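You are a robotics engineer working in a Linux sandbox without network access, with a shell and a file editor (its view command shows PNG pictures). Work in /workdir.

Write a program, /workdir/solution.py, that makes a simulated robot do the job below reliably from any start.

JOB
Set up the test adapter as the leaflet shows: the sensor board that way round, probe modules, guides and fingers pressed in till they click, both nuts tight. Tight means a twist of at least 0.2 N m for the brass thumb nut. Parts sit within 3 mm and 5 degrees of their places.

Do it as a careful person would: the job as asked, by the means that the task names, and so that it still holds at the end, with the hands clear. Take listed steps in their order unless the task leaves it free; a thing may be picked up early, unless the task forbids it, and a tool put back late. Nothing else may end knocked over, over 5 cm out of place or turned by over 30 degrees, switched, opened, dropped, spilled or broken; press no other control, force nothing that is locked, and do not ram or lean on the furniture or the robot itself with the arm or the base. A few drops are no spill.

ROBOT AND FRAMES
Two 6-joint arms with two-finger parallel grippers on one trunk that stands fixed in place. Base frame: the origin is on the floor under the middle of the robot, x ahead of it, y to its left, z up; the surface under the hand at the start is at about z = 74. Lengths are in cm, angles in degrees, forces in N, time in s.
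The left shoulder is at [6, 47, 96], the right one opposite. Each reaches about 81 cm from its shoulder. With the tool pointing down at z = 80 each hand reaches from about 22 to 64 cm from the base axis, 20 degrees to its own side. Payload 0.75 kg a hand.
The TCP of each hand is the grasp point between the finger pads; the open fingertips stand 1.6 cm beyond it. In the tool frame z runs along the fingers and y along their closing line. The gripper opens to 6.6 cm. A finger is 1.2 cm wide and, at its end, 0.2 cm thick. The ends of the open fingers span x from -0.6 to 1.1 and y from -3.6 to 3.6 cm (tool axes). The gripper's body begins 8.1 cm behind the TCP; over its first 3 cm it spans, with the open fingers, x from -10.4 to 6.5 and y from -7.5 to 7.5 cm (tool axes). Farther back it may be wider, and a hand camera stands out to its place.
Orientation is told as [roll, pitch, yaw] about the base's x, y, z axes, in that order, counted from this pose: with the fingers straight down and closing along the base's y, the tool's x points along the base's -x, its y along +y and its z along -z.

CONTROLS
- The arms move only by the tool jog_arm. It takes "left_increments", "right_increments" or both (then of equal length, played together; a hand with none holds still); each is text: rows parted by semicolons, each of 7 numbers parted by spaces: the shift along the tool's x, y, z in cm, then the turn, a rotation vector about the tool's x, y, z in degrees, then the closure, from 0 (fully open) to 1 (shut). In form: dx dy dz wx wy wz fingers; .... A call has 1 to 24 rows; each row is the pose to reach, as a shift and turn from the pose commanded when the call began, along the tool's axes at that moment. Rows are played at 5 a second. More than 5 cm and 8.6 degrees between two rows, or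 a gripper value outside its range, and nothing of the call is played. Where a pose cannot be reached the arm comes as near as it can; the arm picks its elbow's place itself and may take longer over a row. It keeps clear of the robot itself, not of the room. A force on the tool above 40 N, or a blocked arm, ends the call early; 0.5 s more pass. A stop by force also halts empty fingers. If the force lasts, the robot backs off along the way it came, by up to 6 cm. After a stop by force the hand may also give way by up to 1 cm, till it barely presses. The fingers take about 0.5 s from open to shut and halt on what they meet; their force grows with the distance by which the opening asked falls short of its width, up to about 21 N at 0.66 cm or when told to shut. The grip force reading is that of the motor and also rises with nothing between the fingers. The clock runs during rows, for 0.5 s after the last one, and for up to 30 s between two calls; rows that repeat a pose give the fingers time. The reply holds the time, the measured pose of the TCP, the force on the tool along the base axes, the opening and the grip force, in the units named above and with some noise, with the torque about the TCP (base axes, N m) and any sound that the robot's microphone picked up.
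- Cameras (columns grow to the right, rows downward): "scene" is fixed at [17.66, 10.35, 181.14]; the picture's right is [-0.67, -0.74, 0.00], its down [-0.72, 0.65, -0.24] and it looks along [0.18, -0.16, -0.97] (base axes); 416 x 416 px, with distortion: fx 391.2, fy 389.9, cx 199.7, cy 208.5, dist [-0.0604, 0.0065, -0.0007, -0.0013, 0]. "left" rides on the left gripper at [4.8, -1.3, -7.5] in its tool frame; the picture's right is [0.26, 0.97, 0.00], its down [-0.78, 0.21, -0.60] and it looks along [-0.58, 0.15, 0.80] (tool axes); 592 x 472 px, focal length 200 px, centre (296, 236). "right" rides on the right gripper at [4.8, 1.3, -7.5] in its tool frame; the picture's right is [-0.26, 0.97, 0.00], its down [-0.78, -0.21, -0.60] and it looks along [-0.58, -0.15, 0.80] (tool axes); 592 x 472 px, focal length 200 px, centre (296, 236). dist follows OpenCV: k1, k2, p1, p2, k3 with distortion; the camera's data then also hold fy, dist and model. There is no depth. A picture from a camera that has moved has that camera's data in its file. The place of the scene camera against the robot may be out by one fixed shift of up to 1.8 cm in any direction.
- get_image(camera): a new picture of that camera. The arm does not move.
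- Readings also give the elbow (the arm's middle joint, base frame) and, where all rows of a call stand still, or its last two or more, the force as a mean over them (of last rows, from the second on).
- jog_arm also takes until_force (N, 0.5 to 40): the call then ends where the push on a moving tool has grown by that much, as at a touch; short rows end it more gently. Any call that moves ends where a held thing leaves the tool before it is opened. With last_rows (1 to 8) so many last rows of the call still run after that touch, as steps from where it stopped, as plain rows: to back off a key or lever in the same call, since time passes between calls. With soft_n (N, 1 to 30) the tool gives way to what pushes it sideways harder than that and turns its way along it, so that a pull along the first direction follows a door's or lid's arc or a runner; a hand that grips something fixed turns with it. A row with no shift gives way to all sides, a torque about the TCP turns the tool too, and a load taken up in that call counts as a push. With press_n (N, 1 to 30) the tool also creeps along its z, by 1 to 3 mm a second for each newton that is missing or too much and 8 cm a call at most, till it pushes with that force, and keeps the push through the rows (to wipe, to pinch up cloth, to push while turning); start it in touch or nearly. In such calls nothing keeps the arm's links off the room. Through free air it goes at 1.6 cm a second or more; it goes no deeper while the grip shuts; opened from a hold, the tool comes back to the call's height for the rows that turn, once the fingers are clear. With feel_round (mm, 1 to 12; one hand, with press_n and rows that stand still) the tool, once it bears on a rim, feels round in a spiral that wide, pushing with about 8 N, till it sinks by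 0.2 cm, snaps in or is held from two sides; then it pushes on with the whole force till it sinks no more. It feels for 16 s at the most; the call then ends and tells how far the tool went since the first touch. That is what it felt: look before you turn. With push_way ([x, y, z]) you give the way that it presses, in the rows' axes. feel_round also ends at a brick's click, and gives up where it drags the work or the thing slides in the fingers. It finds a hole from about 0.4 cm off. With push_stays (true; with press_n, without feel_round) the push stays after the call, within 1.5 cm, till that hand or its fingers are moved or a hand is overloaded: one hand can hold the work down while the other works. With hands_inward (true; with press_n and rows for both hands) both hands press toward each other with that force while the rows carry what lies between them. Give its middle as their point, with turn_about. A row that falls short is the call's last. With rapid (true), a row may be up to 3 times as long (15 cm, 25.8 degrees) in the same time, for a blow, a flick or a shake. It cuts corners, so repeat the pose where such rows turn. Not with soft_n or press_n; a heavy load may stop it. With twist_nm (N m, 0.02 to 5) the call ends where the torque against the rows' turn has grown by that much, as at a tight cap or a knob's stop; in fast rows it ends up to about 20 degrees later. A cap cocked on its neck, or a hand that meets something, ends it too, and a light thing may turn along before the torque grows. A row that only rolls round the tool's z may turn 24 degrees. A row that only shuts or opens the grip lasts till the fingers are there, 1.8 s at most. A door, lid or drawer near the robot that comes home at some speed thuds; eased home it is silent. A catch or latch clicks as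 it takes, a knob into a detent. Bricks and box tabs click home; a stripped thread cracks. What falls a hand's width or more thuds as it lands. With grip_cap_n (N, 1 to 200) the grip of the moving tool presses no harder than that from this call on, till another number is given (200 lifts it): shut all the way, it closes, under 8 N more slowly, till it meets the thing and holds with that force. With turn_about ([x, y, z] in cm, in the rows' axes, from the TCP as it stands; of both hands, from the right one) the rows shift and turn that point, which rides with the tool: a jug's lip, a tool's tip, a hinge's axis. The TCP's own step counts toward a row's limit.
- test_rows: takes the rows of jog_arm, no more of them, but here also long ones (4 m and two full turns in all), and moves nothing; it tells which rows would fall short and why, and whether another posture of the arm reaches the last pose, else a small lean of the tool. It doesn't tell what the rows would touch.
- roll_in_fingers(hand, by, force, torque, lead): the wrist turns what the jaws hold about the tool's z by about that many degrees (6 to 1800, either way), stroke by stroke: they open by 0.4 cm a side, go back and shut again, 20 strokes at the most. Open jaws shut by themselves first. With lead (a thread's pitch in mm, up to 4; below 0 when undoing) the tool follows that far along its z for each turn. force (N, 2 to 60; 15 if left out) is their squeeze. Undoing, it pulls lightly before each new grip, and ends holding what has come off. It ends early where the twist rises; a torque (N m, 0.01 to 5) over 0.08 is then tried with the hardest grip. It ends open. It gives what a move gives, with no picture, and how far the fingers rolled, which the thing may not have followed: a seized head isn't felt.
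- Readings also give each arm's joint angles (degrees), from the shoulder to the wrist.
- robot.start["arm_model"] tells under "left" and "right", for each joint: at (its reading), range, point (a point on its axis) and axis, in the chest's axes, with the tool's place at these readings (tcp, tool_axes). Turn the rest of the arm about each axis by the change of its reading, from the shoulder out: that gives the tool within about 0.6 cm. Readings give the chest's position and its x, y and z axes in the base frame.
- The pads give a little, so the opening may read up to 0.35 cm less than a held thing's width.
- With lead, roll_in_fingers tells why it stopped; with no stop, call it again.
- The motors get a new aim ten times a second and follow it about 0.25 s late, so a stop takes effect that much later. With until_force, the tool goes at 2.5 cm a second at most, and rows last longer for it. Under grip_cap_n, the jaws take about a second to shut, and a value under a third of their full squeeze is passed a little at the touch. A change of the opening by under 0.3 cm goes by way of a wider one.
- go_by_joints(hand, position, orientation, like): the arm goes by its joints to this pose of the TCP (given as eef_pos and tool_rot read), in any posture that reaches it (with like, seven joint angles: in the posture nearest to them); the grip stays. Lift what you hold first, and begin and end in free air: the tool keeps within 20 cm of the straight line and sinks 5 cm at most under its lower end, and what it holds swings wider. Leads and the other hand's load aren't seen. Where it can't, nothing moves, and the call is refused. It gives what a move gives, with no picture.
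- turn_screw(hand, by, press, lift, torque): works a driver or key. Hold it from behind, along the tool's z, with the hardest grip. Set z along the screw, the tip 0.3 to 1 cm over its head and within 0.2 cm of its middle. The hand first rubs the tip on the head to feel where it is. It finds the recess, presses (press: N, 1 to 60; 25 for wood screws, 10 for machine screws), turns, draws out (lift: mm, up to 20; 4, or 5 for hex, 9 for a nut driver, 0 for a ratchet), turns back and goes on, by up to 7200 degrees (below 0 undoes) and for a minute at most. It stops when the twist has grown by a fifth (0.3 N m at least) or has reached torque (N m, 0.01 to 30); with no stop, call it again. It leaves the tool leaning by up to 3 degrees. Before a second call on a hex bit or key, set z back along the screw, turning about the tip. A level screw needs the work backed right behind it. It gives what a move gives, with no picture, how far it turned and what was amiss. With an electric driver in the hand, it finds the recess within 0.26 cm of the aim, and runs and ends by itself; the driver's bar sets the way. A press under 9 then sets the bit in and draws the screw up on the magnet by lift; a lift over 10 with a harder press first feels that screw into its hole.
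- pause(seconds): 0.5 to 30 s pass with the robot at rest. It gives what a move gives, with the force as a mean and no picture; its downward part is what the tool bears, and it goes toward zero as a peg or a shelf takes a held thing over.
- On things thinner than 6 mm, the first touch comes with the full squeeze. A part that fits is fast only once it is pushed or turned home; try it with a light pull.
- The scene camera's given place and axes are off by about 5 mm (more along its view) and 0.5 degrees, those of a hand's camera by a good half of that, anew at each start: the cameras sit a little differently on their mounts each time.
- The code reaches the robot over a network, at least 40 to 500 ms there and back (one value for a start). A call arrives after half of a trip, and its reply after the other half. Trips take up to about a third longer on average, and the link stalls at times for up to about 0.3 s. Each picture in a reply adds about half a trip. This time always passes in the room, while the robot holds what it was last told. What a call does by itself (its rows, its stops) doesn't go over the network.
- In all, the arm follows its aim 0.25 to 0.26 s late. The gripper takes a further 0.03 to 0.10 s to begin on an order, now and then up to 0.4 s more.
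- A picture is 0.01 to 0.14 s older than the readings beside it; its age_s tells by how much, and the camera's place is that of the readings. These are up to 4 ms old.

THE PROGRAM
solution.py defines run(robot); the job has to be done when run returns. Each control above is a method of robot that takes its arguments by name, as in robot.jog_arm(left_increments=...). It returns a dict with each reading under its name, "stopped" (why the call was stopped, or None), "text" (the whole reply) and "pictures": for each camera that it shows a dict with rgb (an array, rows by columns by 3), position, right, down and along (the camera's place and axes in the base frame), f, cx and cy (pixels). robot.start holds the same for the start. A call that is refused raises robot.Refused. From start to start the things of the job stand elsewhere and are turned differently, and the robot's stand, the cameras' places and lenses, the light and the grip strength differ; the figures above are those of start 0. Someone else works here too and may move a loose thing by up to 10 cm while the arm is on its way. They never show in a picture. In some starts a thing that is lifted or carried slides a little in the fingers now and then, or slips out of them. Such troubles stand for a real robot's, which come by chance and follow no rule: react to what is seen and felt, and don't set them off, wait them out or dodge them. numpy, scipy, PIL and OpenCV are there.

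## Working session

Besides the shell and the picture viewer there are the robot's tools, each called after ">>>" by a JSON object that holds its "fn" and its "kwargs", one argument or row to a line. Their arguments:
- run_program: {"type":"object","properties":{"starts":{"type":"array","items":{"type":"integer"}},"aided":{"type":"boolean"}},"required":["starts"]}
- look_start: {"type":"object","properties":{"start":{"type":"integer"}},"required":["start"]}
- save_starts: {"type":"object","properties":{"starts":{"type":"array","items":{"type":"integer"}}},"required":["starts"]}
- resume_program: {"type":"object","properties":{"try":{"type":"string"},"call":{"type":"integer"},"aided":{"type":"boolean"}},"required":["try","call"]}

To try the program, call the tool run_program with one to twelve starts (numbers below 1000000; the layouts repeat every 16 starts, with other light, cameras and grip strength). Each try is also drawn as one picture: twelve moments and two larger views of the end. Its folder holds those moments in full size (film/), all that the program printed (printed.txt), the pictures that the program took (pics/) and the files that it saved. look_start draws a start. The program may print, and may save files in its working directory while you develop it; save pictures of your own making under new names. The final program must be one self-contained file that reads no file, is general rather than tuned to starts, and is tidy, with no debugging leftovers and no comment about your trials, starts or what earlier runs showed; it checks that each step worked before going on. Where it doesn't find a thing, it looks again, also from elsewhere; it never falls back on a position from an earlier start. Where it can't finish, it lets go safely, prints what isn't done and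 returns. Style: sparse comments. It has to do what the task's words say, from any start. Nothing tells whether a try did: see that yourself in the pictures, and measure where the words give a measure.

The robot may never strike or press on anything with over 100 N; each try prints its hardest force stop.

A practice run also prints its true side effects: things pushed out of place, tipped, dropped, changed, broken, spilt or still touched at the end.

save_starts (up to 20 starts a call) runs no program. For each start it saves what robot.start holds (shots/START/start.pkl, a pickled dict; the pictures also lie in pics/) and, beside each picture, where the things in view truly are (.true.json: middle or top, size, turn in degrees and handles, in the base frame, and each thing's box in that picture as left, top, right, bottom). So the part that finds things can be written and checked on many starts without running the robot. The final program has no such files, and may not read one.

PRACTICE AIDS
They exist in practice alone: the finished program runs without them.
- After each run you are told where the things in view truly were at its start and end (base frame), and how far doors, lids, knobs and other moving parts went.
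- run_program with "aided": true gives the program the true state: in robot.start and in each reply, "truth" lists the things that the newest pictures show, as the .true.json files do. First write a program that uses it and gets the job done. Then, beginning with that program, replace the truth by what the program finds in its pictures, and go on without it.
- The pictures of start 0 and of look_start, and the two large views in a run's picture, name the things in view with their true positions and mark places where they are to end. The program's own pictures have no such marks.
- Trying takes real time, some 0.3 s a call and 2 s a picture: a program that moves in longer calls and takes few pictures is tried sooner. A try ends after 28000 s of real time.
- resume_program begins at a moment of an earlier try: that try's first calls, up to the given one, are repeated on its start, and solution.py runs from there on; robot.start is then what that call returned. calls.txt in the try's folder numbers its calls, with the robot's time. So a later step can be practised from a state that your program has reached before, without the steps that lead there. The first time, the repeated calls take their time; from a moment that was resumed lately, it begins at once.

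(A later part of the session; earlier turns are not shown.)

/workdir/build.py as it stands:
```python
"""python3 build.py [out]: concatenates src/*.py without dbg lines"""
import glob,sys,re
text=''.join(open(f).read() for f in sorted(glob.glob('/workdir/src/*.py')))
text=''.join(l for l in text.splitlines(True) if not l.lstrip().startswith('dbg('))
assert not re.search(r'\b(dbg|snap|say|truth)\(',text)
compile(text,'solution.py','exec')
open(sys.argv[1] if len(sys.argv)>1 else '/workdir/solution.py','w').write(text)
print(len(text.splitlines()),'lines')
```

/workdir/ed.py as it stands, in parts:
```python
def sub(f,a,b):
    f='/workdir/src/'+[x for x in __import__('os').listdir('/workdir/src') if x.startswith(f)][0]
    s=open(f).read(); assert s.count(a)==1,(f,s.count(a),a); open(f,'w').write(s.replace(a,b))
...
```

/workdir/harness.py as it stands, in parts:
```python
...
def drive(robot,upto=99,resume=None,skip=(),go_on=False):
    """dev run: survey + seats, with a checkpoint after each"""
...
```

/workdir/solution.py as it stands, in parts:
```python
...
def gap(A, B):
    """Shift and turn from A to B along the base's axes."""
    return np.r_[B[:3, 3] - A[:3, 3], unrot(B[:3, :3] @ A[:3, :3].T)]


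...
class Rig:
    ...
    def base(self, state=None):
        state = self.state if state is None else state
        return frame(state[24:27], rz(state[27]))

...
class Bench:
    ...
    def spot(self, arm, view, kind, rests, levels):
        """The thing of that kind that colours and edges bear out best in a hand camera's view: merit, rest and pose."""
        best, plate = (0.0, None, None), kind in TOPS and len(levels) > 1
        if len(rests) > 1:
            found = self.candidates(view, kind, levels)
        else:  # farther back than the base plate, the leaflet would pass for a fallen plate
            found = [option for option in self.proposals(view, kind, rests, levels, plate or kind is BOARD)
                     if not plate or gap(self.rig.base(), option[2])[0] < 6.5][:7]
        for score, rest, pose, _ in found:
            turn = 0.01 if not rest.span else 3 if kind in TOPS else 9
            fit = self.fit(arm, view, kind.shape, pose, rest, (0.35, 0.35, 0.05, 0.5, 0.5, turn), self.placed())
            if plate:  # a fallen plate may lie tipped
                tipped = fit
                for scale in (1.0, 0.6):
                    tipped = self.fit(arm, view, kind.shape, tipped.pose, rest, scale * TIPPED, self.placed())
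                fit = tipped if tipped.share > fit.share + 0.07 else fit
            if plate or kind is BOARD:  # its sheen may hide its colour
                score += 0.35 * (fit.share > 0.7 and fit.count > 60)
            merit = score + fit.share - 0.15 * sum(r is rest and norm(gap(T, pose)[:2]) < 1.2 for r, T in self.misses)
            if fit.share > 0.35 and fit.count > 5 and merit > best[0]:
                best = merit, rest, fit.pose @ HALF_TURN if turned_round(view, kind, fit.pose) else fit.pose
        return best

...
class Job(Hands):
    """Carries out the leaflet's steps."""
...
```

>>> {"fn": "run_program", "kwargs": {
  "starts": [1216,1217,1218,1219,1220,1221,1222,1223,1227,1229]
}}

```text
start 1216: the program ran to its end; ended at 1822 s after 920 calls; force stops 0; side effects: none; picture: runs/072_start1216/film.png
truly, at the start (base frame, cm): white board carrier middle [38.7, 26.1, 75.8], turned -106.0 degrees; green sensor board middle [47.1, 23.7, 76.0], turned -106.0 degrees; brown bridge bar middle [54.7, 21.5, 75.7], turned -106.0 degrees; short black sleeve middle [43.7, -11.7, 74.9], turned -129.0 degrees; tall silver sleeve middle [43.5, -0.1, 75.5], turned -101.0 degrees; short black sleeve middle [50.0, 2.5, 74.9], turned -61.0 degrees; tall silver sleeve middle [39.8, -7.6, 75.5], turned -73.0 degrees; red probe module middle [46.1, -18.8, 76.1], turned -107.0 degrees; blue probe module middle [43.3, -28.0, 76.1], turned -107.0 degrees; yellow probe module middle [51.6, -20.5, 76.1], turned -107.0 degrees; yellow probe module middle [50.2, -25.1, 76.1], turned -107.0 degrees; red probe module middle [44.7, -23.4, 76.1], turned -107.0 degrees; blue probe module middle [41.9, -32.6, 76.1], turned -107.0 degrees;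 black board guide middle [48.9, -29.7, 75.7], turned -107.0 degrees; brass thumb nut middle [62.6, -40.3, 74.7], turned -94.0 degrees; black board guide middle [47.5, -34.3, 75.7], turned -107.0 degrees
truly, at the end (base frame, cm): white board carrier middle [58.5, -4.2, 78.6], turned -90.0 degrees; green sensor board middle [58.5, -4.2, 79.6], turned -90.0 degrees; brown bridge bar middle [58.5, -4.3, 82.3], turned -90.0 degrees; tall silver sleeve middle [58.6, 5.3, 80.3], turned -102.0 degrees; black board guide middle [58.5, 2.7, 79.3], turned -91.0 degrees; brass thumb nut middle [58.5, -13.7, 83.5], turned -108.0 degrees; brass thumb nut middle [58.5, 5.3, 83.5], turned -141.0 degrees; white pressure finger middle [58.5, -0.1, 81.6], turned -74.0 degrees; white pressure finger middle [58.5, -8.5, 81.6], turned -92.0 degrees; orange pressure finger middle [58.5, -4.3, 82.3], turned -100.0 degrees; deep black tote middle [21.0, -86.9, 95.9], turned -90.0 degrees

start 1217: the program ran to its end; ended at 1693 s after 920 calls; force stops 0; side effects: none; picture: runs/072_start1217/film.png
truly, at the start (base frame, cm): white board carrier middle [42.4, 26.4, 75.8], turned -72.0 degrees; green sensor board middle [50.8, 29.2, 76.0], turned -72.0 degrees; brown bridge bar middle [58.3, 31.7, 75.7], turned -72.0 degrees; short black sleeve middle [43.1, -0.3, 74.9], turned -94.0 degrees; tall silver sleeve middle [44.1, 4.3, 75.5], turned -103.0 degrees; short black sleeve middle [49.7, -2.2, 74.9], turned -84.0 degrees; tall silver sleeve middle [43.5, -12.8, 75.5], turned -51.0 degrees; red probe module middle [48.3, -26.5, 76.1], turned -124.0 degrees; blue probe module middle [42.9, -34.4, 76.1], turned -124.0 degrees; yellow probe module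 middle [53.1, -29.7, 76.1], turned -124.0 degrees; yellow probe module middle [50.4, -33.7, 76.1], turned -124.0 degrees; red probe module middle [45.6, -30.4, 76.1], turned -124.0 degrees; blue probe module middle [40.2, -38.4, 76.1], turned -124.0 degrees; black board guide middle [47.7, -37.7, 75.7], turned -124.0 degrees; brass thumb nut middle [64.0, -37.1, 74.7], turned -87.0 degrees; black board guide middle [44.9, -41.6, 75.7], turned -124.0 degrees
truly, at the end (base frame, cm): white board carrier middle [58.5, -4.2, 78.6], turned 90.0 degrees; green sensor board middle [58.4, -4.2, 79.6], turned -90.0 degrees; brown bridge bar middle [58.5, -4.2, 82.3], turned 90.0 degrees; tall silver sleeve middle [58.5, 5.3, 80.3], turned -105.0 degrees; black board guide middle [58.5, 2.7, 79.3], turned -90.0 degrees; brass thumb nut middle [58.5, 5.3, 83.5], turned -150.0 degrees; brass thumb nut middle [58.5, -13.7, 83.5], turned -117.0 degrees; white pressure finger middle [58.5, 0.0, 81.6], turned -110.0 degrees; white pressure finger middle [58.5, -8.4, 81.6], turned -74.0 degrees; orange pressure finger middle [58.5, -4.2, 82.3], turned -72.0 degrees; deep black tote middle [21.0, -86.9, 95.9], turned -90.0 degrees; parts holder middle [46.7, -34.2, 74.6], turned -123.0 degrees
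tall sleeve: no finger gets to the tall sleeve

start 1218: the program ran to its end; ended at 2209 s after 1037 calls; force stops 0; side effects: none; picture: runs/072_start1218/film.png
truly, at the start (base frame, cm): white board carrier middle [39.7, 23.4, 75.8], turned -61.0 degrees; green sensor board middle [47.4, 27.7, 76.0], turned -61.0 degrees; brown bridge bar middle [54.3, 31.6, 75.7], turned -61.0 degrees; tall silver sleeve middle [40.1, -2.9, 75.5], turned -79.0 degrees; short black sleeve middle [45.7, 6.2, 74.9], turned -89.0 degrees; tall silver sleeve middle [57.3, -20.7, 75.5], turned -90.0 degrees; red probe module middle [39.8, -21.6, 76.1], turned -111.0 degrees; blue probe module middle [36.4, -30.6, 76.1], turned -111.0 degrees; yellow probe module middle [45.2, -23.6, 76.1], turned -111.0 degrees; yellow probe module middle [43.5, -28.1, 76.1], turned -111.0 degrees; red probe module middle [38.1, -26.1, 76.1], turned -111.0 degrees; blue probe module middle [34.7, -35.1, 76.1], turned -111.0 degrees; black board guide middle [41.8, -32.6, 75.7], turned -111.0 degrees; brass thumb nut middle [55.5, -31.5, 74.7], turned -77.0 degrees; black board guide middle [40.2, -37.1, 75.7], turned -111.0 degrees; brass thumb nut middle [61.9, -36.3, 74.7], turned -72.0 degrees
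truly, at the end (base frame, cm): white board carrier middle [58.5, -4.2, 78.6], turned 90.0 degrees; green sensor board middle [58.5, -4.1, 79.6], turned -90.0 degrees; brown bridge bar middle [58.6, -4.2, 82.3], turned 90.0 degrees; tall silver sleeve middle [58.5, 5.3, 80.3], turned -67.0 degrees; black board guide middle [58.5, 2.7, 79.3], turned -90.0 degrees; brass thumb nut middle [58.5, 5.3, 83.5], turned -91.0 degrees; brass thumb nut middle [58.5, -13.7, 83.5], turned -102.0 degrees; white pressure finger middle [58.6, 0.0, 81.6], turned -67.0 degrees; white pressure finger middle [58.6, -8.4, 81.6], turned -77.0 degrees; orange pressure finger middle [58.6, -4.2, 82.4], turned -67.0 degrees; deep black tote middle [21.0, -86.9, 95.9], turned -90.0 degrees; parts holder middle [40.0, -29.6, 74.6], turned -111.0 degrees; plate rest middle [47.1, 27.6, 74.6], turned -61.0 degrees
red probe module: the red probe module has slid round in the fingers
red probe module: stopped in row 1 (right hand): the held thing left the tool

start 1219: the program ran to its end; ended at 1754 s after 883 calls; force stops 0; side effects: none; picture: runs/072_start1219/film.png
truly, at the start (base frame, cm): white board carrier middle [47.9, 32.5, 75.8], turned -107.0 degrees; green sensor board middle [56.3, 29.9, 76.0], turned -107.0 degrees; brown bridge bar middle [63.9, 27.6, 75.7], turned -107.0 degrees; short black sleeve middle [42.8, -10.3, 74.9], turned -90.0 degrees; tall silver sleeve middle [50.6, -0.1, 75.5], turned -89.0 degrees; short black sleeve middle [44.1, -3.5, 74.9], turned -127.0 degrees; tall silver sleeve middle [39.4, -6.0, 75.5], turned -61.0 degrees; red probe module middle [45.5, -27.3, 76.1], turned -94.0 degrees; blue probe module middle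 [44.8, -36.9, 76.1], turned -94.0 degrees; yellow probe module middle [51.2, -27.7, 76.1], turned -94.0 degrees; yellow probe module middle [50.9, -32.5, 76.1], turned -94.0 degrees; red probe module middle [45.1, -32.1, 76.1], turned -94.0 degrees; blue probe module middle [44.4, -41.6, 76.1], turned -94.0 degrees; black board guide middle [50.6, -37.3, 75.7], turned -94.0 degrees; brass thumb nut middle [70.6, -35.9, 74.7], turned -65.0 degrees; black board guide middle [50.2, -42.0, 75.7], turned -94.0 degrees
truly, at the end (base frame, cm): white board carrier middle [58.5, -4.2, 78.6], turned -90.0 degrees; green sensor board middle [58.6, -4.2, 79.6], turned -90.0 degrees; brown bridge bar middle [58.5, -4.2, 82.3], turned 90.0 degrees; tall silver sleeve middle [58.5, 5.3, 80.3], turned -90.0 degrees; black board guide middle [58.6, 2.7, 79.3], turned -90.0 degrees; brass thumb nut middle [58.5, 5.3, 83.5], turned -90.0 degrees; black board guide middle [58.5, -11.0, 79.3], turned -89.0 degrees; brass thumb nut middle [58.5, -13.7, 83.5], turned -57.0 degrees; white pressure finger middle [58.5, 0.0, 81.6], turned -54.0 degrees; white pressure finger middle [58.5, -8.4, 81.6], turned -54.0 degrees; orange pressure finger middle [58.5, -4.2, 82.4], turned -51.0 degrees; deep black tote middle [21.0, -86.9, 95.9], turned -90.0 degrees; parts holder middle [47.8, -34.8, 74.6], turned -93.0 degrees

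start 1220: the program ran to its end; ended at 1769 s after 910 calls; force stops 0; side effects: none; picture: runs/072_start1220/film.png
truly, at the start (base frame, cm): white board carrier middle [50.4, 26.3, 75.8], turned -98.0 degrees; green sensor board middle [59.1, 25.2, 76.0], turned -98.0 degrees; brown bridge bar middle [66.9, 24.1, 75.7], turned -98.0 degrees; short black sleeve middle [46.4, 4.3, 74.9], turned -74.0 degrees; tall silver sleeve middle [57.6, 12.0, 75.5], turned -126.0 degrees; short black sleeve middle [50.5, -8.8, 74.9], turned -120.0 degrees; tall silver sleeve middle [43.8, -13.9, 75.5], turned -85.0 degrees; red probe module middle [41.9, -20.2, 76.1], turned -118.0 degrees; blue probe module middle [37.3, -28.7, 76.1], turned -118.0 degrees; yellow probe module middle [47.0, -23.0, 76.1], turned -118.0 degrees; yellow probe module middle [44.7, -27.2, 76.1], turned -118.0 degrees; red probe module middle [39.6, -24.4, 76.1], turned -118.0 degrees; blue probe module middle [35.1, -32.9, 76.1], turned -118.0 degrees; black board guide middle [42.4, -31.4, 75.7], turned -118.0 degrees; brass thumb nut middle [58.3, -29.0, 74.7], turned -77.0 degrees; black board guide middle [40.2, -35.6, 75.7], turned -118.0 degrees
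truly, at the end (base frame, cm): white board carrier middle [58.5, -4.2, 78.6], turned -90.0 degrees; green sensor board middle [58.5, -4.1, 79.6], turned -90.0 degrees; brown bridge bar middle [58.5, -4.2, 82.3], turned 90.0 degrees; short black sleeve middle [58.6, 5.3, 77.1], turned -64.0 degrees; tall silver sleeve middle [58.5, 5.3, 80.3], turned -143.0 degrees; black board guide middle [58.5, 2.7, 79.3], turned -91.0 degrees; brass thumb nut middle [58.5, 5.3, 83.5], turned -100.0 degrees; white pressure finger middle [58.6, 0.0, 81.6], turned -92.0 degrees; deep black tote middle [21.0, -86.9, 95.9], turned -90.0 degrees; parts holder middle [41.2, -28.0, 74.6], turned -118.0 degrees

start 1221: the program ran to its end; ended at 1921 s after 968 calls; force stops 0; side effects: none; picture: runs/072_start1221/film.png
truly, at the start (base frame, cm): white board carrier middle [42.9, 24.2, 75.8], turned -97.0 degrees; green sensor board middle [51.7, 23.2, 76.0], turned -97.0 degrees; brown bridge bar middle [59.5, 22.2, 75.7], turned -97.0 degrees; short black sleeve middle [49.5, 0.9, 74.9], turned -66.0 degrees; tall silver sleeve middle [51.5, 9.3, 75.5], turned -123.0 degrees; short black sleeve middle [45.2, -0.1, 74.9], turned -88.0 degrees; tall silver sleeve middle [46.7, -13.0, 75.5], turned -58.0 degrees; red probe module middle [43.8, -21.7, 76.1], turned -119.0 degrees; blue probe module middle [39.1, -30.1, 76.1], turned -119.0 degrees; yellow probe module middle [48.9, -24.5, 76.1], turned -119.0 degrees; yellow probe module middle [46.5, -28.7, 76.1], turned -119.0 degrees; red probe module middle [41.5, -25.9, 76.1], turned -119.0 degrees; blue probe module middle [36.8, -34.3, 76.1], turned -119.0 degrees; black board guide middle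 [44.2, -32.9, 75.7], turned -119.0 degrees; brass thumb nut middle [67.5, -37.2, 74.7], turned -120.0 degrees; black board guide middle [41.8, -37.1, 75.7], turned -119.0 degrees
truly, at the end (base frame, cm): white board carrier middle [58.5, -4.2, 78.6], turned -90.0 degrees; green sensor board middle [58.6, -4.3, 79.6], turned -90.0 degrees; brown bridge bar middle [58.5, -4.2, 82.3], turned -90.0 degrees; tall silver sleeve middle [58.5, 5.3, 80.3], turned -123.0 degrees; black board guide middle [58.5, 2.6, 79.3], turned -91.0 degrees; brass thumb nut middle [58.5, 5.3, 83.5], turned -157.0 degrees; brass thumb nut middle [58.5, -13.7, 83.5], turned -62.0 degrees; white pressure finger middle [58.5, 0.0, 81.6], turned -92.0 degrees; white pressure finger middle [58.5, -8.4, 81.6], turned -74.0 degrees; orange pressure finger middle [58.5, -4.2, 82.4], turned -41.0 degrees; deep black tote middle [21.0, -86.9, 95.9], turned -90.0 degrees; parts holder middle [42.8, -29.7, 74.6], turned -119.0 degrees
Not done for sure: 1 of the parts that click in may not be fast.

start 1222: the program ran to its end; ended at 2548 s after 1166 calls; force stops 0; side effects: none; picture: runs/072_start1222/film.png
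truly, at the start (base frame, cm): white board carrier middle [54.4, 28.7, 75.8], turned -88.0 degrees; green sensor board middle [63.2, 29.1, 76.0], turned -88.0 degrees; brown bridge bar middle [71.1, 29.4, 75.7], turned -88.0 degrees; short black sleeve middle [43.3, 1.5, 74.9], turned -115.0 degrees; tall silver sleeve middle [48.4, 6.7, 75.5], turned -58.0 degrees; short black sleeve middle [50.4, -2.1, 74.9], turned -51.0 degrees; tall silver sleeve middle [39.5, -4.7, 75.5], turned -86.0 degrees; red probe module middle [44.0, -22.3, 76.1], turned -73.0 degrees; blue probe module middle [46.7, -31.5, 76.1], turned -73.0 degrees; yellow probe module middle [49.5, -20.6, 76.1], turned -73.0 degrees; yellow probe module middle [50.9, -25.2, 76.1], turned -73.0 degrees; red probe module middle [45.3, -26.9, 76.1], turned -73.0 degrees; blue probe module middle [48.1, -36.1, 76.1], turned -73.0 degrees; black board guide middle [52.3, -29.8, 75.7], turned -73.0 degrees; brass thumb nut middle [73.4, -33.7, 74.7], turned -104.0 degrees; black board guide middle [53.6, -34.4, 75.7], turned -73.0 degrees
truly, at the end (base frame, cm): white board carrier middle [58.5, -4.2, 78.6], turned -90.0 degrees; green sensor board middle [58.5, -4.2, 79.6], turned -90.0 degrees; brown bridge bar middle [71.1, 29.4, 75.7], turned -88.0 degrees; short black sleeve middle [58.5, 5.3, 77.1], turned -103.0 degrees; tall silver sleeve middle [58.5, 5.3, 80.3], turned -56.0 degrees; tall silver sleeve middle [58.5, -13.7, 80.3], turned -111.0 degrees; red probe module middle [58.5, 0.5, 77.1], turned 91.0 degrees; blue probe module middle [58.5, -1.4, 77.1], turned -87.0 degrees; black board guide middle [58.5, 2.6, 79.3], turned -91.0 degrees; brass thumb nut middle [73.4, -33.7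, 74.7], turned -104.0 degrees; black board guide middle [58.5, -11.1, 79.3], turned -90.0 degrees; brass thumb nut middle [51.8, -48.3, 74.7], turned -86.0 degrees; white pressure finger middle [65.7, -19.9, 77.1], turned -107.0 degrees; white pressure finger middle [64.4, -24.2, 77.1], turned -107.0 degrees; orange pressure finger middle [63.0, -28.5, 77.8], turned -107.0 degrees; deep black tote middle [21.0, -86.9, 95.9], turned -90.0 degrees
guide: the guide does not sit right
bar: no grip gets at the bar
bar: the bar is nowhere to be seen
bar: the bar is nowhere to be seen
bar: the bar is nowhere to be seen
bar: the bar is nowhere to be seen
bar: the bar is nowhere to be seen
bar: the bar is nowhere to be seen
bar: the bar is nowhere to be seen
bar: the bar is nowhere to be seen
bar: the bar is nowhere to be seen
bar: the bar is nowhere to be seen
bar: the bar is nowhere to be seen
Stopped: the bar could not be fitted. Not done: bar, nut, nut, white finger, orange finger, white finger.

start 1223: the program ran to its end; ended at 1956 s after 888 calls; force stops 0; side effects: none; picture: runs/072_start1223/film.png
truly, at the start (base frame, cm): white board carrier middle [59.2, 24.3, 75.8], turned -57.0 degrees; green sensor board middle [66.6, 29.1, 76.0], turned -57.0 degrees; brown bridge bar middle [73.2, 33.5, 75.7], turned -57.0 degrees; short black sleeve middle [49.4, -11.5, 74.9], turned -115.0 degrees; tall silver sleeve middle [42.0, -9.0, 75.5], turned -129.0 degrees; short black sleeve middle [49.2, 5.7, 74.9], turned -91.0 degrees; tall silver sleeve middle [48.4, -18.0, 75.5], turned -55.0 degrees; red probe module middle [46.9, -23.5, 76.1], turned -127.0 degrees; blue probe module middle [41.2, -31.2, 76.1], turned -127.0 degrees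; yellow probe module middle [51.6, -26.9, 76.1], turned -127.0 degrees; yellow probe module middle [48.7, -30.8, 76.1], turned -127.0 degrees; red probe module middle [44.1, -27.3, 76.1], turned -127.0 degrees; blue probe module middle [38.3, -35.0, 76.1], turned -127.0 degrees; black board guide middle [45.8, -34.6, 75.7], turned -127.0 degrees; brass thumb nut middle [58.8, -27.4, 74.7], turned -125.0 degrees; black board guide middle [43.0, -38.5, 75.7], turned -127.0 degrees
truly, at the end (base frame, cm): white board carrier middle [58.5, -4.2, 78.6], turned -90.0 degrees; green sensor board middle [58.4, -4.1, 79.6], turned -90.0 degrees; brown bridge bar middle [58.5, -4.2, 82.3], turned -90.0 degrees; tall silver sleeve middle [58.5, 5.3, 80.3], turned -116.0 degrees; black board guide middle [58.5, 2.7, 79.3], turned -91.0 degrees; brass thumb nut middle [58.5, 5.3, 83.5], turned 157.0 degrees; brass thumb nut middle [58.5, -13.7, 83.5], turned -65.0 degrees; white pressure finger middle [58.5, 0.0, 81.6], turned -78.0 degrees; white pressure finger middle [58.5, -8.4, 81.6], turned -78.0 degrees; orange pressure finger middle [58.5, -4.2, 82.3], turned -71.0 degrees; deep black tote middle [21.0, -86.9, 95.9], turned -90.0 degrees; parts holder middle [44.8, -31.1, 74.6], turned -126.0 degrees

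start 1227: the program ran to its end; ended at 1937 s after 990 calls; force stops 0; side effects: none; picture: runs/072_start1227/film.png
truly, at the start (base frame, cm): white board carrier middle [36.2, 28.9, 75.8], turned -109.0 degrees; green sensor board middle [44.6, 26.1, 76.0], turned -109.0 degrees; brown bridge bar middle [52.1, 23.6, 75.7], turned -109.0 degrees; short black sleeve middle [47.1, -0.1, 74.9], turned -64.0 degrees; tall silver sleeve middle [49.7, 7.3, 75.5], turned -88.0 degrees; short black sleeve middle [47.8, -12.5, 74.9], turned -126.0 degrees; tall silver sleeve middle [42.3, -14.1, 75.5], turned -114.0 degrees; red probe module middle [43.9, -28.4, 76.1], turned -75.0 degrees; blue probe module middle [46.5, -37.6, 76.1], turned -75.0 degrees; yellow probe module middle [49.5, -26.8, 76.1], turned -75.0 degrees; yellow probe module middle [50.8, -31.5, 76.1], turned -75.0 degrees; red probe module middle [45.2, -33.0, 76.1], turned -75.0 degrees; blue probe module middle [47.7, -42.2, 76.1], turned -75.0 degrees; black board guide middle [52.1, -36.1, 75.7], turned -75.0 degrees; brass thumb nut middle [69.5, -37.9, 74.7], turned -86.0 degrees; black board guide middle [53.3, -40.7, 75.7], turned -75.0 degrees
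truly, at the end (base frame, cm): white board carrier middle [58.5, -4.2, 78.6], turned -90.0 degrees; green sensor board middle [58.5, -4.2, 79.6], turned -90.0 degrees; brown bridge bar middle [58.5, -4.2, 82.3], turned -90.0 degrees; short black sleeve middle [58.5, 5.3, 77.1], turned -69.0 degrees; tall silver sleeve middle [58.5, 5.3, 80.3], turned -87.0 degrees; black board guide middle [58.5, 2.6, 79.3], turned -91.0 degrees; brass thumb nut middle [58.5, 5.3, 83.5], turned -101.0 degrees; deep black tote middle [21.0, -86.9, 95.9], turned -90.0 degrees; parts holder middle [48.2, -34.8, 74.6], turned -76.0 degrees; plate rest middle [44.3, 26.2, 74.6], turned -109.0 degrees
yellow probe module: the yellow probe module does not go home
sensor board: stopped in row 6 (left hand): the held thing left the tool

start 1229: the program ran to its end; ended at 1812 s after 910 calls; force stops 0; side effects: none; picture: runs/072_start1229/film.png
truly, at the start (base frame, cm): white board carrier middle [47.3, 30.6, 75.8], turned -94.0 degrees; green sensor board middle [56.1, 30.0, 76.0], turned -94.0 degrees; brown bridge bar middle [64.0, 29.5, 75.7], turned -94.0 degrees; short black sleeve middle [46.4, 1.1, 74.9], turned -56.0 degrees; tall silver sleeve middle [46.2, 8.4, 75.5], turned -90.0 degrees; short black sleeve middle [48.1, -3.9, 74.9], turned -117.0 degrees; tall silver sleeve middle [50.1, -12.1, 75.5], turned -126.0 degrees; red probe module middle [34.1, -28.4, 76.1], turned -55.0 degrees; blue probe module middle [39.6, -36.2, 76.1], turned -55.0 degrees; yellow probe module middle [38.8, -25.0, 76.1], turned -55.0 degrees; yellow probe module middle [41.6, -28.9, 76.1], turned -55.0 degrees; red probe module middle [36.8, -32.3,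 76.1], turned -55.0 degrees; blue probe module middle [42.4, -40.1, 76.1], turned -55.0 degrees; black board guide middle [44.4, -32.8, 75.7], turned -55.0 degrees; brass thumb nut middle [63.6, -37.7, 74.7], turned -86.0 degrees; black board guide middle [47.1, -36.8, 75.7], turned -55.0 degrees
truly, at the end (base frame, cm): white board carrier middle [58.5, -4.3, 78.6], turned -90.0 degrees; green sensor board middle [58.5, -4.2, 79.6], turned -90.0 degrees; brown bridge bar middle [58.5, -4.2, 82.3], turned -90.0 degrees; tall silver sleeve middle [58.5, 5.3, 80.3], turned -90.0 degrees; black board guide middle [58.5, 2.6, 79.3], turned -91.0 degrees; brass thumb nut middle [58.5, 5.3, 83.5], turned -94.0 degrees; brass thumb nut middle [58.5, -13.7, 83.5], turned -86.0 degrees; white pressure finger middle [58.5, 0.0, 81.6], turned -54.0 degrees; white pressure finger middle [58.5, -8.4, 81.6], turned -54.0 degrees; orange pressure finger middle [58.5, -4.2, 82.3], turned -54.0 degrees; deep black tote middle [21.0, -86.9, 95.9], turned -90.0 degrees; parts holder middle [40.5, -32.7, 74.6], turned -55.0 degrees
```

```bash
cd /workdir && cat > e35.py <<'EOF'
from ed import *
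sub('f_','''        else:  # farther back than the base plate, the leaflet would pass for a fallen plate
''','''        else:  # behind the base plate, the leaflet would pass for a fallen plate
''')
sub('f_','''                     if not plate or gap(self.rig.base(), option[2])[0] < 6.5][:7]
''','''                     if not plate or (gap(self.rig.base(), option[2])[:2] * [-1, 1] > (-6.5, 22)).any()][:7]
''')
EOF
python3 e35.py; cp solution_dev.py solution.py; printf 'def run(robot): drive(robot,upto=15,skip=range(14))\n' > exp.py
cat > exp.py <<'EOF'
def run(robot):
    class Done(Exception): pass
    def stop(self,seat): raise Done
    Job.span=stop
    try: drive(robot,upto=15,skip=range(14))
    except Done: say('reached span')
EOF
grep -n "^def stance" -A32 src/e_plan.py; grep -n "^def strain" -A16 src/*.py | cut -d- -f3-
```

```text
132:def stance(arm, turns, pose, grip, room, spare, rise, bound=np.inf, pivot=0.0):
133-    """The cheapest tool pose for this grip on a thing at that pose, with its cost; the thing may pivot that much."""
134-    poses = [pose @ turn @ grip.pose for turn in turns]
135-    best = bound, None
136-    for cost, T in sorted(((strain(arm, T), T) for T in poses), key=lambda option: option[0]):
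137-        if cost >= best[0]:
138-            break
139-        cost = max(cost, strain(arm, shifted(T, rise * UP)))
140-        cost += min(2.0, strain(arm, T @ frame(PAD, ry(pivot)) @ frame(-PAD))) if pivot else 0
141-        cost += tightness(*room.clearance(arm.side, T, grip.width + spare)) if cost < best[0] else 0
142-        best = (cost, T) if cost < best[0] else best
143-    return best if best[1] is not None else (np.inf, None)
144-
145-
146-# --------------------------------------------------------- kinds and their seats
147-
148-class Rest:
149-    """A way for a thing to lie; pose leads from a level frame on its support to the thing's own."""
150-
151-    def __init__(self, pose, spots, grips, span, steady=True):
152-        self.pose, self.spots, self.grips, self.span, self.steady = pose, spots, grips, span, steady
153-
154-
155-class Kind:
156-    """A sort of part: its shape, the turns that leave it the same, and the ways it can lie, upright first."""
157-
158-    def __init__(self, name, shape, spots, grips=(), turns=(0, 180), steady=True):
159-        self.name, self.shape, self.turns = name, shape, [frame(turn=rz(angle)) for angle in turns]
160-        self.round, self.foot = len(turns) > 2, -skin(shape)[:, 2].min()
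161-        span = 0 if self.round else 360 // len(turns)
162-        self.rests = [Rest(frame(self.foot * UP), [(colour, points + self.foot * UP, weight)
163-                                                   for colour, points, weight in spots], grips, span, steady)]
164-
src/e_plan.py:114:def strain(arm, T):
    """How awkward a pose is for the arm; endless where it is out of reach."""
    if not 20 < norm(wrist_of(arm.side, T)) < 62.5 or np.hypot(*apply(T, HEELS)[:, :2].T).min() < TRUNK:
        return np.inf
    q = arm.joints(T)
    margin = np.minimum(q - LIMITS[:, 0], LIMITS[:, 1] - q).min()
    if margin < 0:
        return np.inf
    return (max(0, 40 - q[2]) / 10) ** 2 + (max(0, 20 - abs(q[4])) / 10) ** 2 + max(0, 1 - margin / 5) \
        + (q[3] / 130) ** 2 + (q[5] / 170) ** 2


def tightness(fingers, body):
    if fingers < -0.1 or body < 0.3:
        return np.inf
    return 4 * max(0, 0.3 - fingers) + 15 * max(0, -fingers) + 2 * max(0, 1.2 - body) ** 2
```

>>> {"fn": "run_program", "kwargs": {
  "starts": [1222]
}}

```text
start 1222: the program ran to its end; ended at 177 s after 66 calls; force stops 0; side effects: ta bridge is still touched; picture: runs/073_start1222/film.png
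truly, at the start (base frame, cm): white board carrier middle [54.4, 28.7, 75.8], turned -88.0 degrees; green sensor board middle [63.2, 29.1, 76.0], turned -88.0 degrees; brown bridge bar middle [71.1, 29.4, 75.7], turned -88.0 degrees; short black sleeve middle [43.3, 1.5, 74.9], turned -115.0 degrees; tall silver sleeve middle [48.4, 6.7, 75.5], turned -58.0 degrees; short black sleeve middle [50.4, -2.1, 74.9], turned -51.0 degrees; tall silver sleeve middle [39.5, -4.7, 75.5], turned -86.0 degrees; red probe module middle [44.0, -22.3, 76.1], turned -73.0 degrees; blue probe module middle [46.7, -31.5, 76.1], turned -73.0 degrees; yellow probe module middle [49.5, -20.6, 76.1], turned -73.0 degrees; yellow probe module middle [50.9, -25.2, 76.1], turned -73.0 degrees; red probe module middle [45.3, -26.9, 76.1], turned -73.0 degrees; blue probe module middle [48.1, -36.1, 76.1], turned -73.0 degrees; black board guide middle [52.3, -29.8, 75.7], turned -73.0 degrees; brass thumb nut middle [73.4, -33.7, 74.7], turned -104.0 degrees; black board guide middle [53.6, -34.4, 75.7], turned -73.0 degrees
truly, at the end (base frame, cm): white board carrier middle [54.4, 28.7, 75.8], turned -88.0 degrees; green sensor board middle [63.2, 29.1, 76.0], turned -88.0 degrees; brown bridge bar middle [33.8, 19.8, 77.4], turned 59.0 degrees; short black sleeve middle [43.3, 1.5, 74.9], turned -115.0 degrees; tall silver sleeve middle [48.4, 6.7, 75.5], turned -58.0 degrees; short black sleeve middle [50.4, -2.1, 74.9], turned -51.0 degrees; tall silver sleeve middle [39.5, -4.7, 75.5], turned -86.0 degrees; red probe module middle [44.0, -22.3, 76.1], turned -73.0 degrees; blue probe module middle [46.7, -31.5, 76.1], turned -73.0 degrees; yellow probe module middle [49.5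, -20.6, 76.1], turned -73.0 degrees; yellow probe module middle [50.9, -25.2, 76.1], turned -73.0 degrees; red probe module middle [45.3, -26.9, 76.1], turned -73.0 degrees; blue probe module middle [48.1, -36.1, 76.1], turned -73.0 degrees; black board guide middle [52.3, -29.8, 75.7], turned -73.0 degrees; brass thumb nut middle [73.4, -33.7, 74.7], turned -104.0 degrees; black board guide middle [53.6, -34.4, 75.7], turned -73.0 degrees
bar: no grip gets at the bar
```

```bash
cd /workdir; grep -v "^calib\|^go\|cand \(nut\|short\|tall\|tray\|fing\)" runs/073_start1222/out.txt | cut -c1-170 | tail -50
```

```text
scene nut ['1.00', '1.00']
found nut [ 50.99 -48.43  74.  ] 0.0
found nut [ 72.76 -34.59  74.  ] 0.0
hints [array([50.41, -2.71]), array([43.38,  0.9 ]), array([39.35, -5.35]), array([48.31,  6.13])]
  spot 1.90 (0, array([50.35, -1.87, 74.9 ])) #0
  spot 1.80 (0, array([39.41, -4.63, 75.5 ])) #1
  spot 1.90 (0, array([50.35, -1.87, 74.9 ])) #2
found short sleeve [50.31 -1.87 74.  ] -0.0
  spot 1.83 (0, array([43.23,  1.66, 74.9 ])) #3
  spot 1.80 (0, array([39.41, -4.63, 75.5 ])) #4
  spot 1.83 (0, array([43.23,  1.66, 74.9 ])) #5
found short sleeve [43.19  1.66 74.  ] -0.0
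  spot 1.80 (0, array([39.41, -4.63, 75.5 ])) #6
  spot 1.80 (0, array([39.41, -4.63, 75.5 ])) #7
found tall sleeve [39.37 -4.63 74.  ] -0.0
  spot 0.00 #8
  spot 0.00 #9
  spot 1.85 (0, array([48.24,  6.89, 75.5 ])) #10
  spot 1.85 (0, array([48.24,  6.89, 75.5 ])) #11
found tall sleeve [48.19  6.89 74.  ] 0.0
#12
AUDIT 25 
CHECKPOINT survey call 28 t 80.2
===== bar [0.  0.  5.6] attempt 0 call 28
plan bar direct inf
HALT no grip gets at the bar
===== bar [0.  0.  5.6] attempt 1 call 28
  cand bar 0 [70.64 29.88 75.36] yaw 0 score 1.31 share 0.92 n 154
  cand bar 0 [70.76 29.7  75.2 ] yaw -2 score 1.30 share 0.87 n 146
  cand bar 0 [71.96 21.18 75.2 ] yaw 7 score 0.97 share 0.92 n 155
  cand bar 0 [70.28 40.38 75.2 ] yaw 0 score 0.95 share 0.93 n 155
  cand bar 0 [69.74 18.18 75.36] yaw 172 score 0.89 share 0.86 n 143
  spot 2.07 (0, array([70.79, 29.71, 75.92])) #13
plan bar direct inf
  staged 0 left 90 -15 -19 [33.4 20.  74. ] 150
sight bar share 0.88 n 175 tint 0.95 [ 0.03 -0.06  0.03 -0.04  0.04  0.02] #14
   hover [-0.15 -0.06  1.46] slant 0.07 3.2
   hover [-0.02  0.04  1.87] slant 0.07 3.3
grip 3.68 of 3.70 [ 0.04  0.11 -0.19 -0.15 -0.39  0.3 ]
  held 0.86 0.86 n 141 [ 0.26  0.03 -0.18 -0.8  -0.32 -0.16] 3.68 #15
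  held 0.83 0.83 n 135 [ 0.27  0.02 -0.19 -0.87 -0.35 -0.19] 3.64 #16
   hover [ 0.06 -0.09  0.96] slant 0.13 1.5
put [-0.13  0.05 -0.06  0.25  0.48  0.06] [-0.1, -1.3, 11.3]
  release 5.10 5.13
plan bar direct 3.55 ('right', 90, 43)
sight bar share 0.94 n 100 tint 1.00 [ 0.25 -0.07  0.13 -0.04  0.01 -0.46] #17
   hover [-0.06 -0.04  1.65] slant 0.16 3.4
grip 3.55 of 3.60 [ 0.04 -0.04  0.02  0.01  0.45 -0.26]
  held 0.67 0.67 n 96 [-0.1   0.01  0.1  -0.19 -0.1  -0.42] 3.55 #18
reached span
```

```bash
cd /workdir && python3 build.py && python3 lint.py solution.py; cp solution.py solution_074.py; wc solution.py; head -30 solution.py; grep -n "open(" solution.py | head
```

```text
2425 lines
long lines 0
  2425  15591 122175 solution.py
"""Assembles the test adapter with two soft arms, guided by the hand cameras."""
import re
from itertools import islice

import cv2
import numpy as np
from scipy.optimize import linear_sum_assignment
from scipy.spatial import ConvexHull
from scipy.spatial.transform import Rotation

UP = np.array([0.0, 0.0, 1.0])
DOWN = np.diag([-1.0, 1.0, -1.0])
TABLE = 74.0


# ---------------------------------------------------------------- geometry

def rot(vector):
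    return cv2.Rodrigues(np.radians(np.asarray(vector, float)))[0]


def unrot(matrix):
    return Rotation.from_matrix(matrix).as_rotvec(degrees=True)


def rx(angle):
    return rot([angle, 0, 0])


def ry(angle):
```

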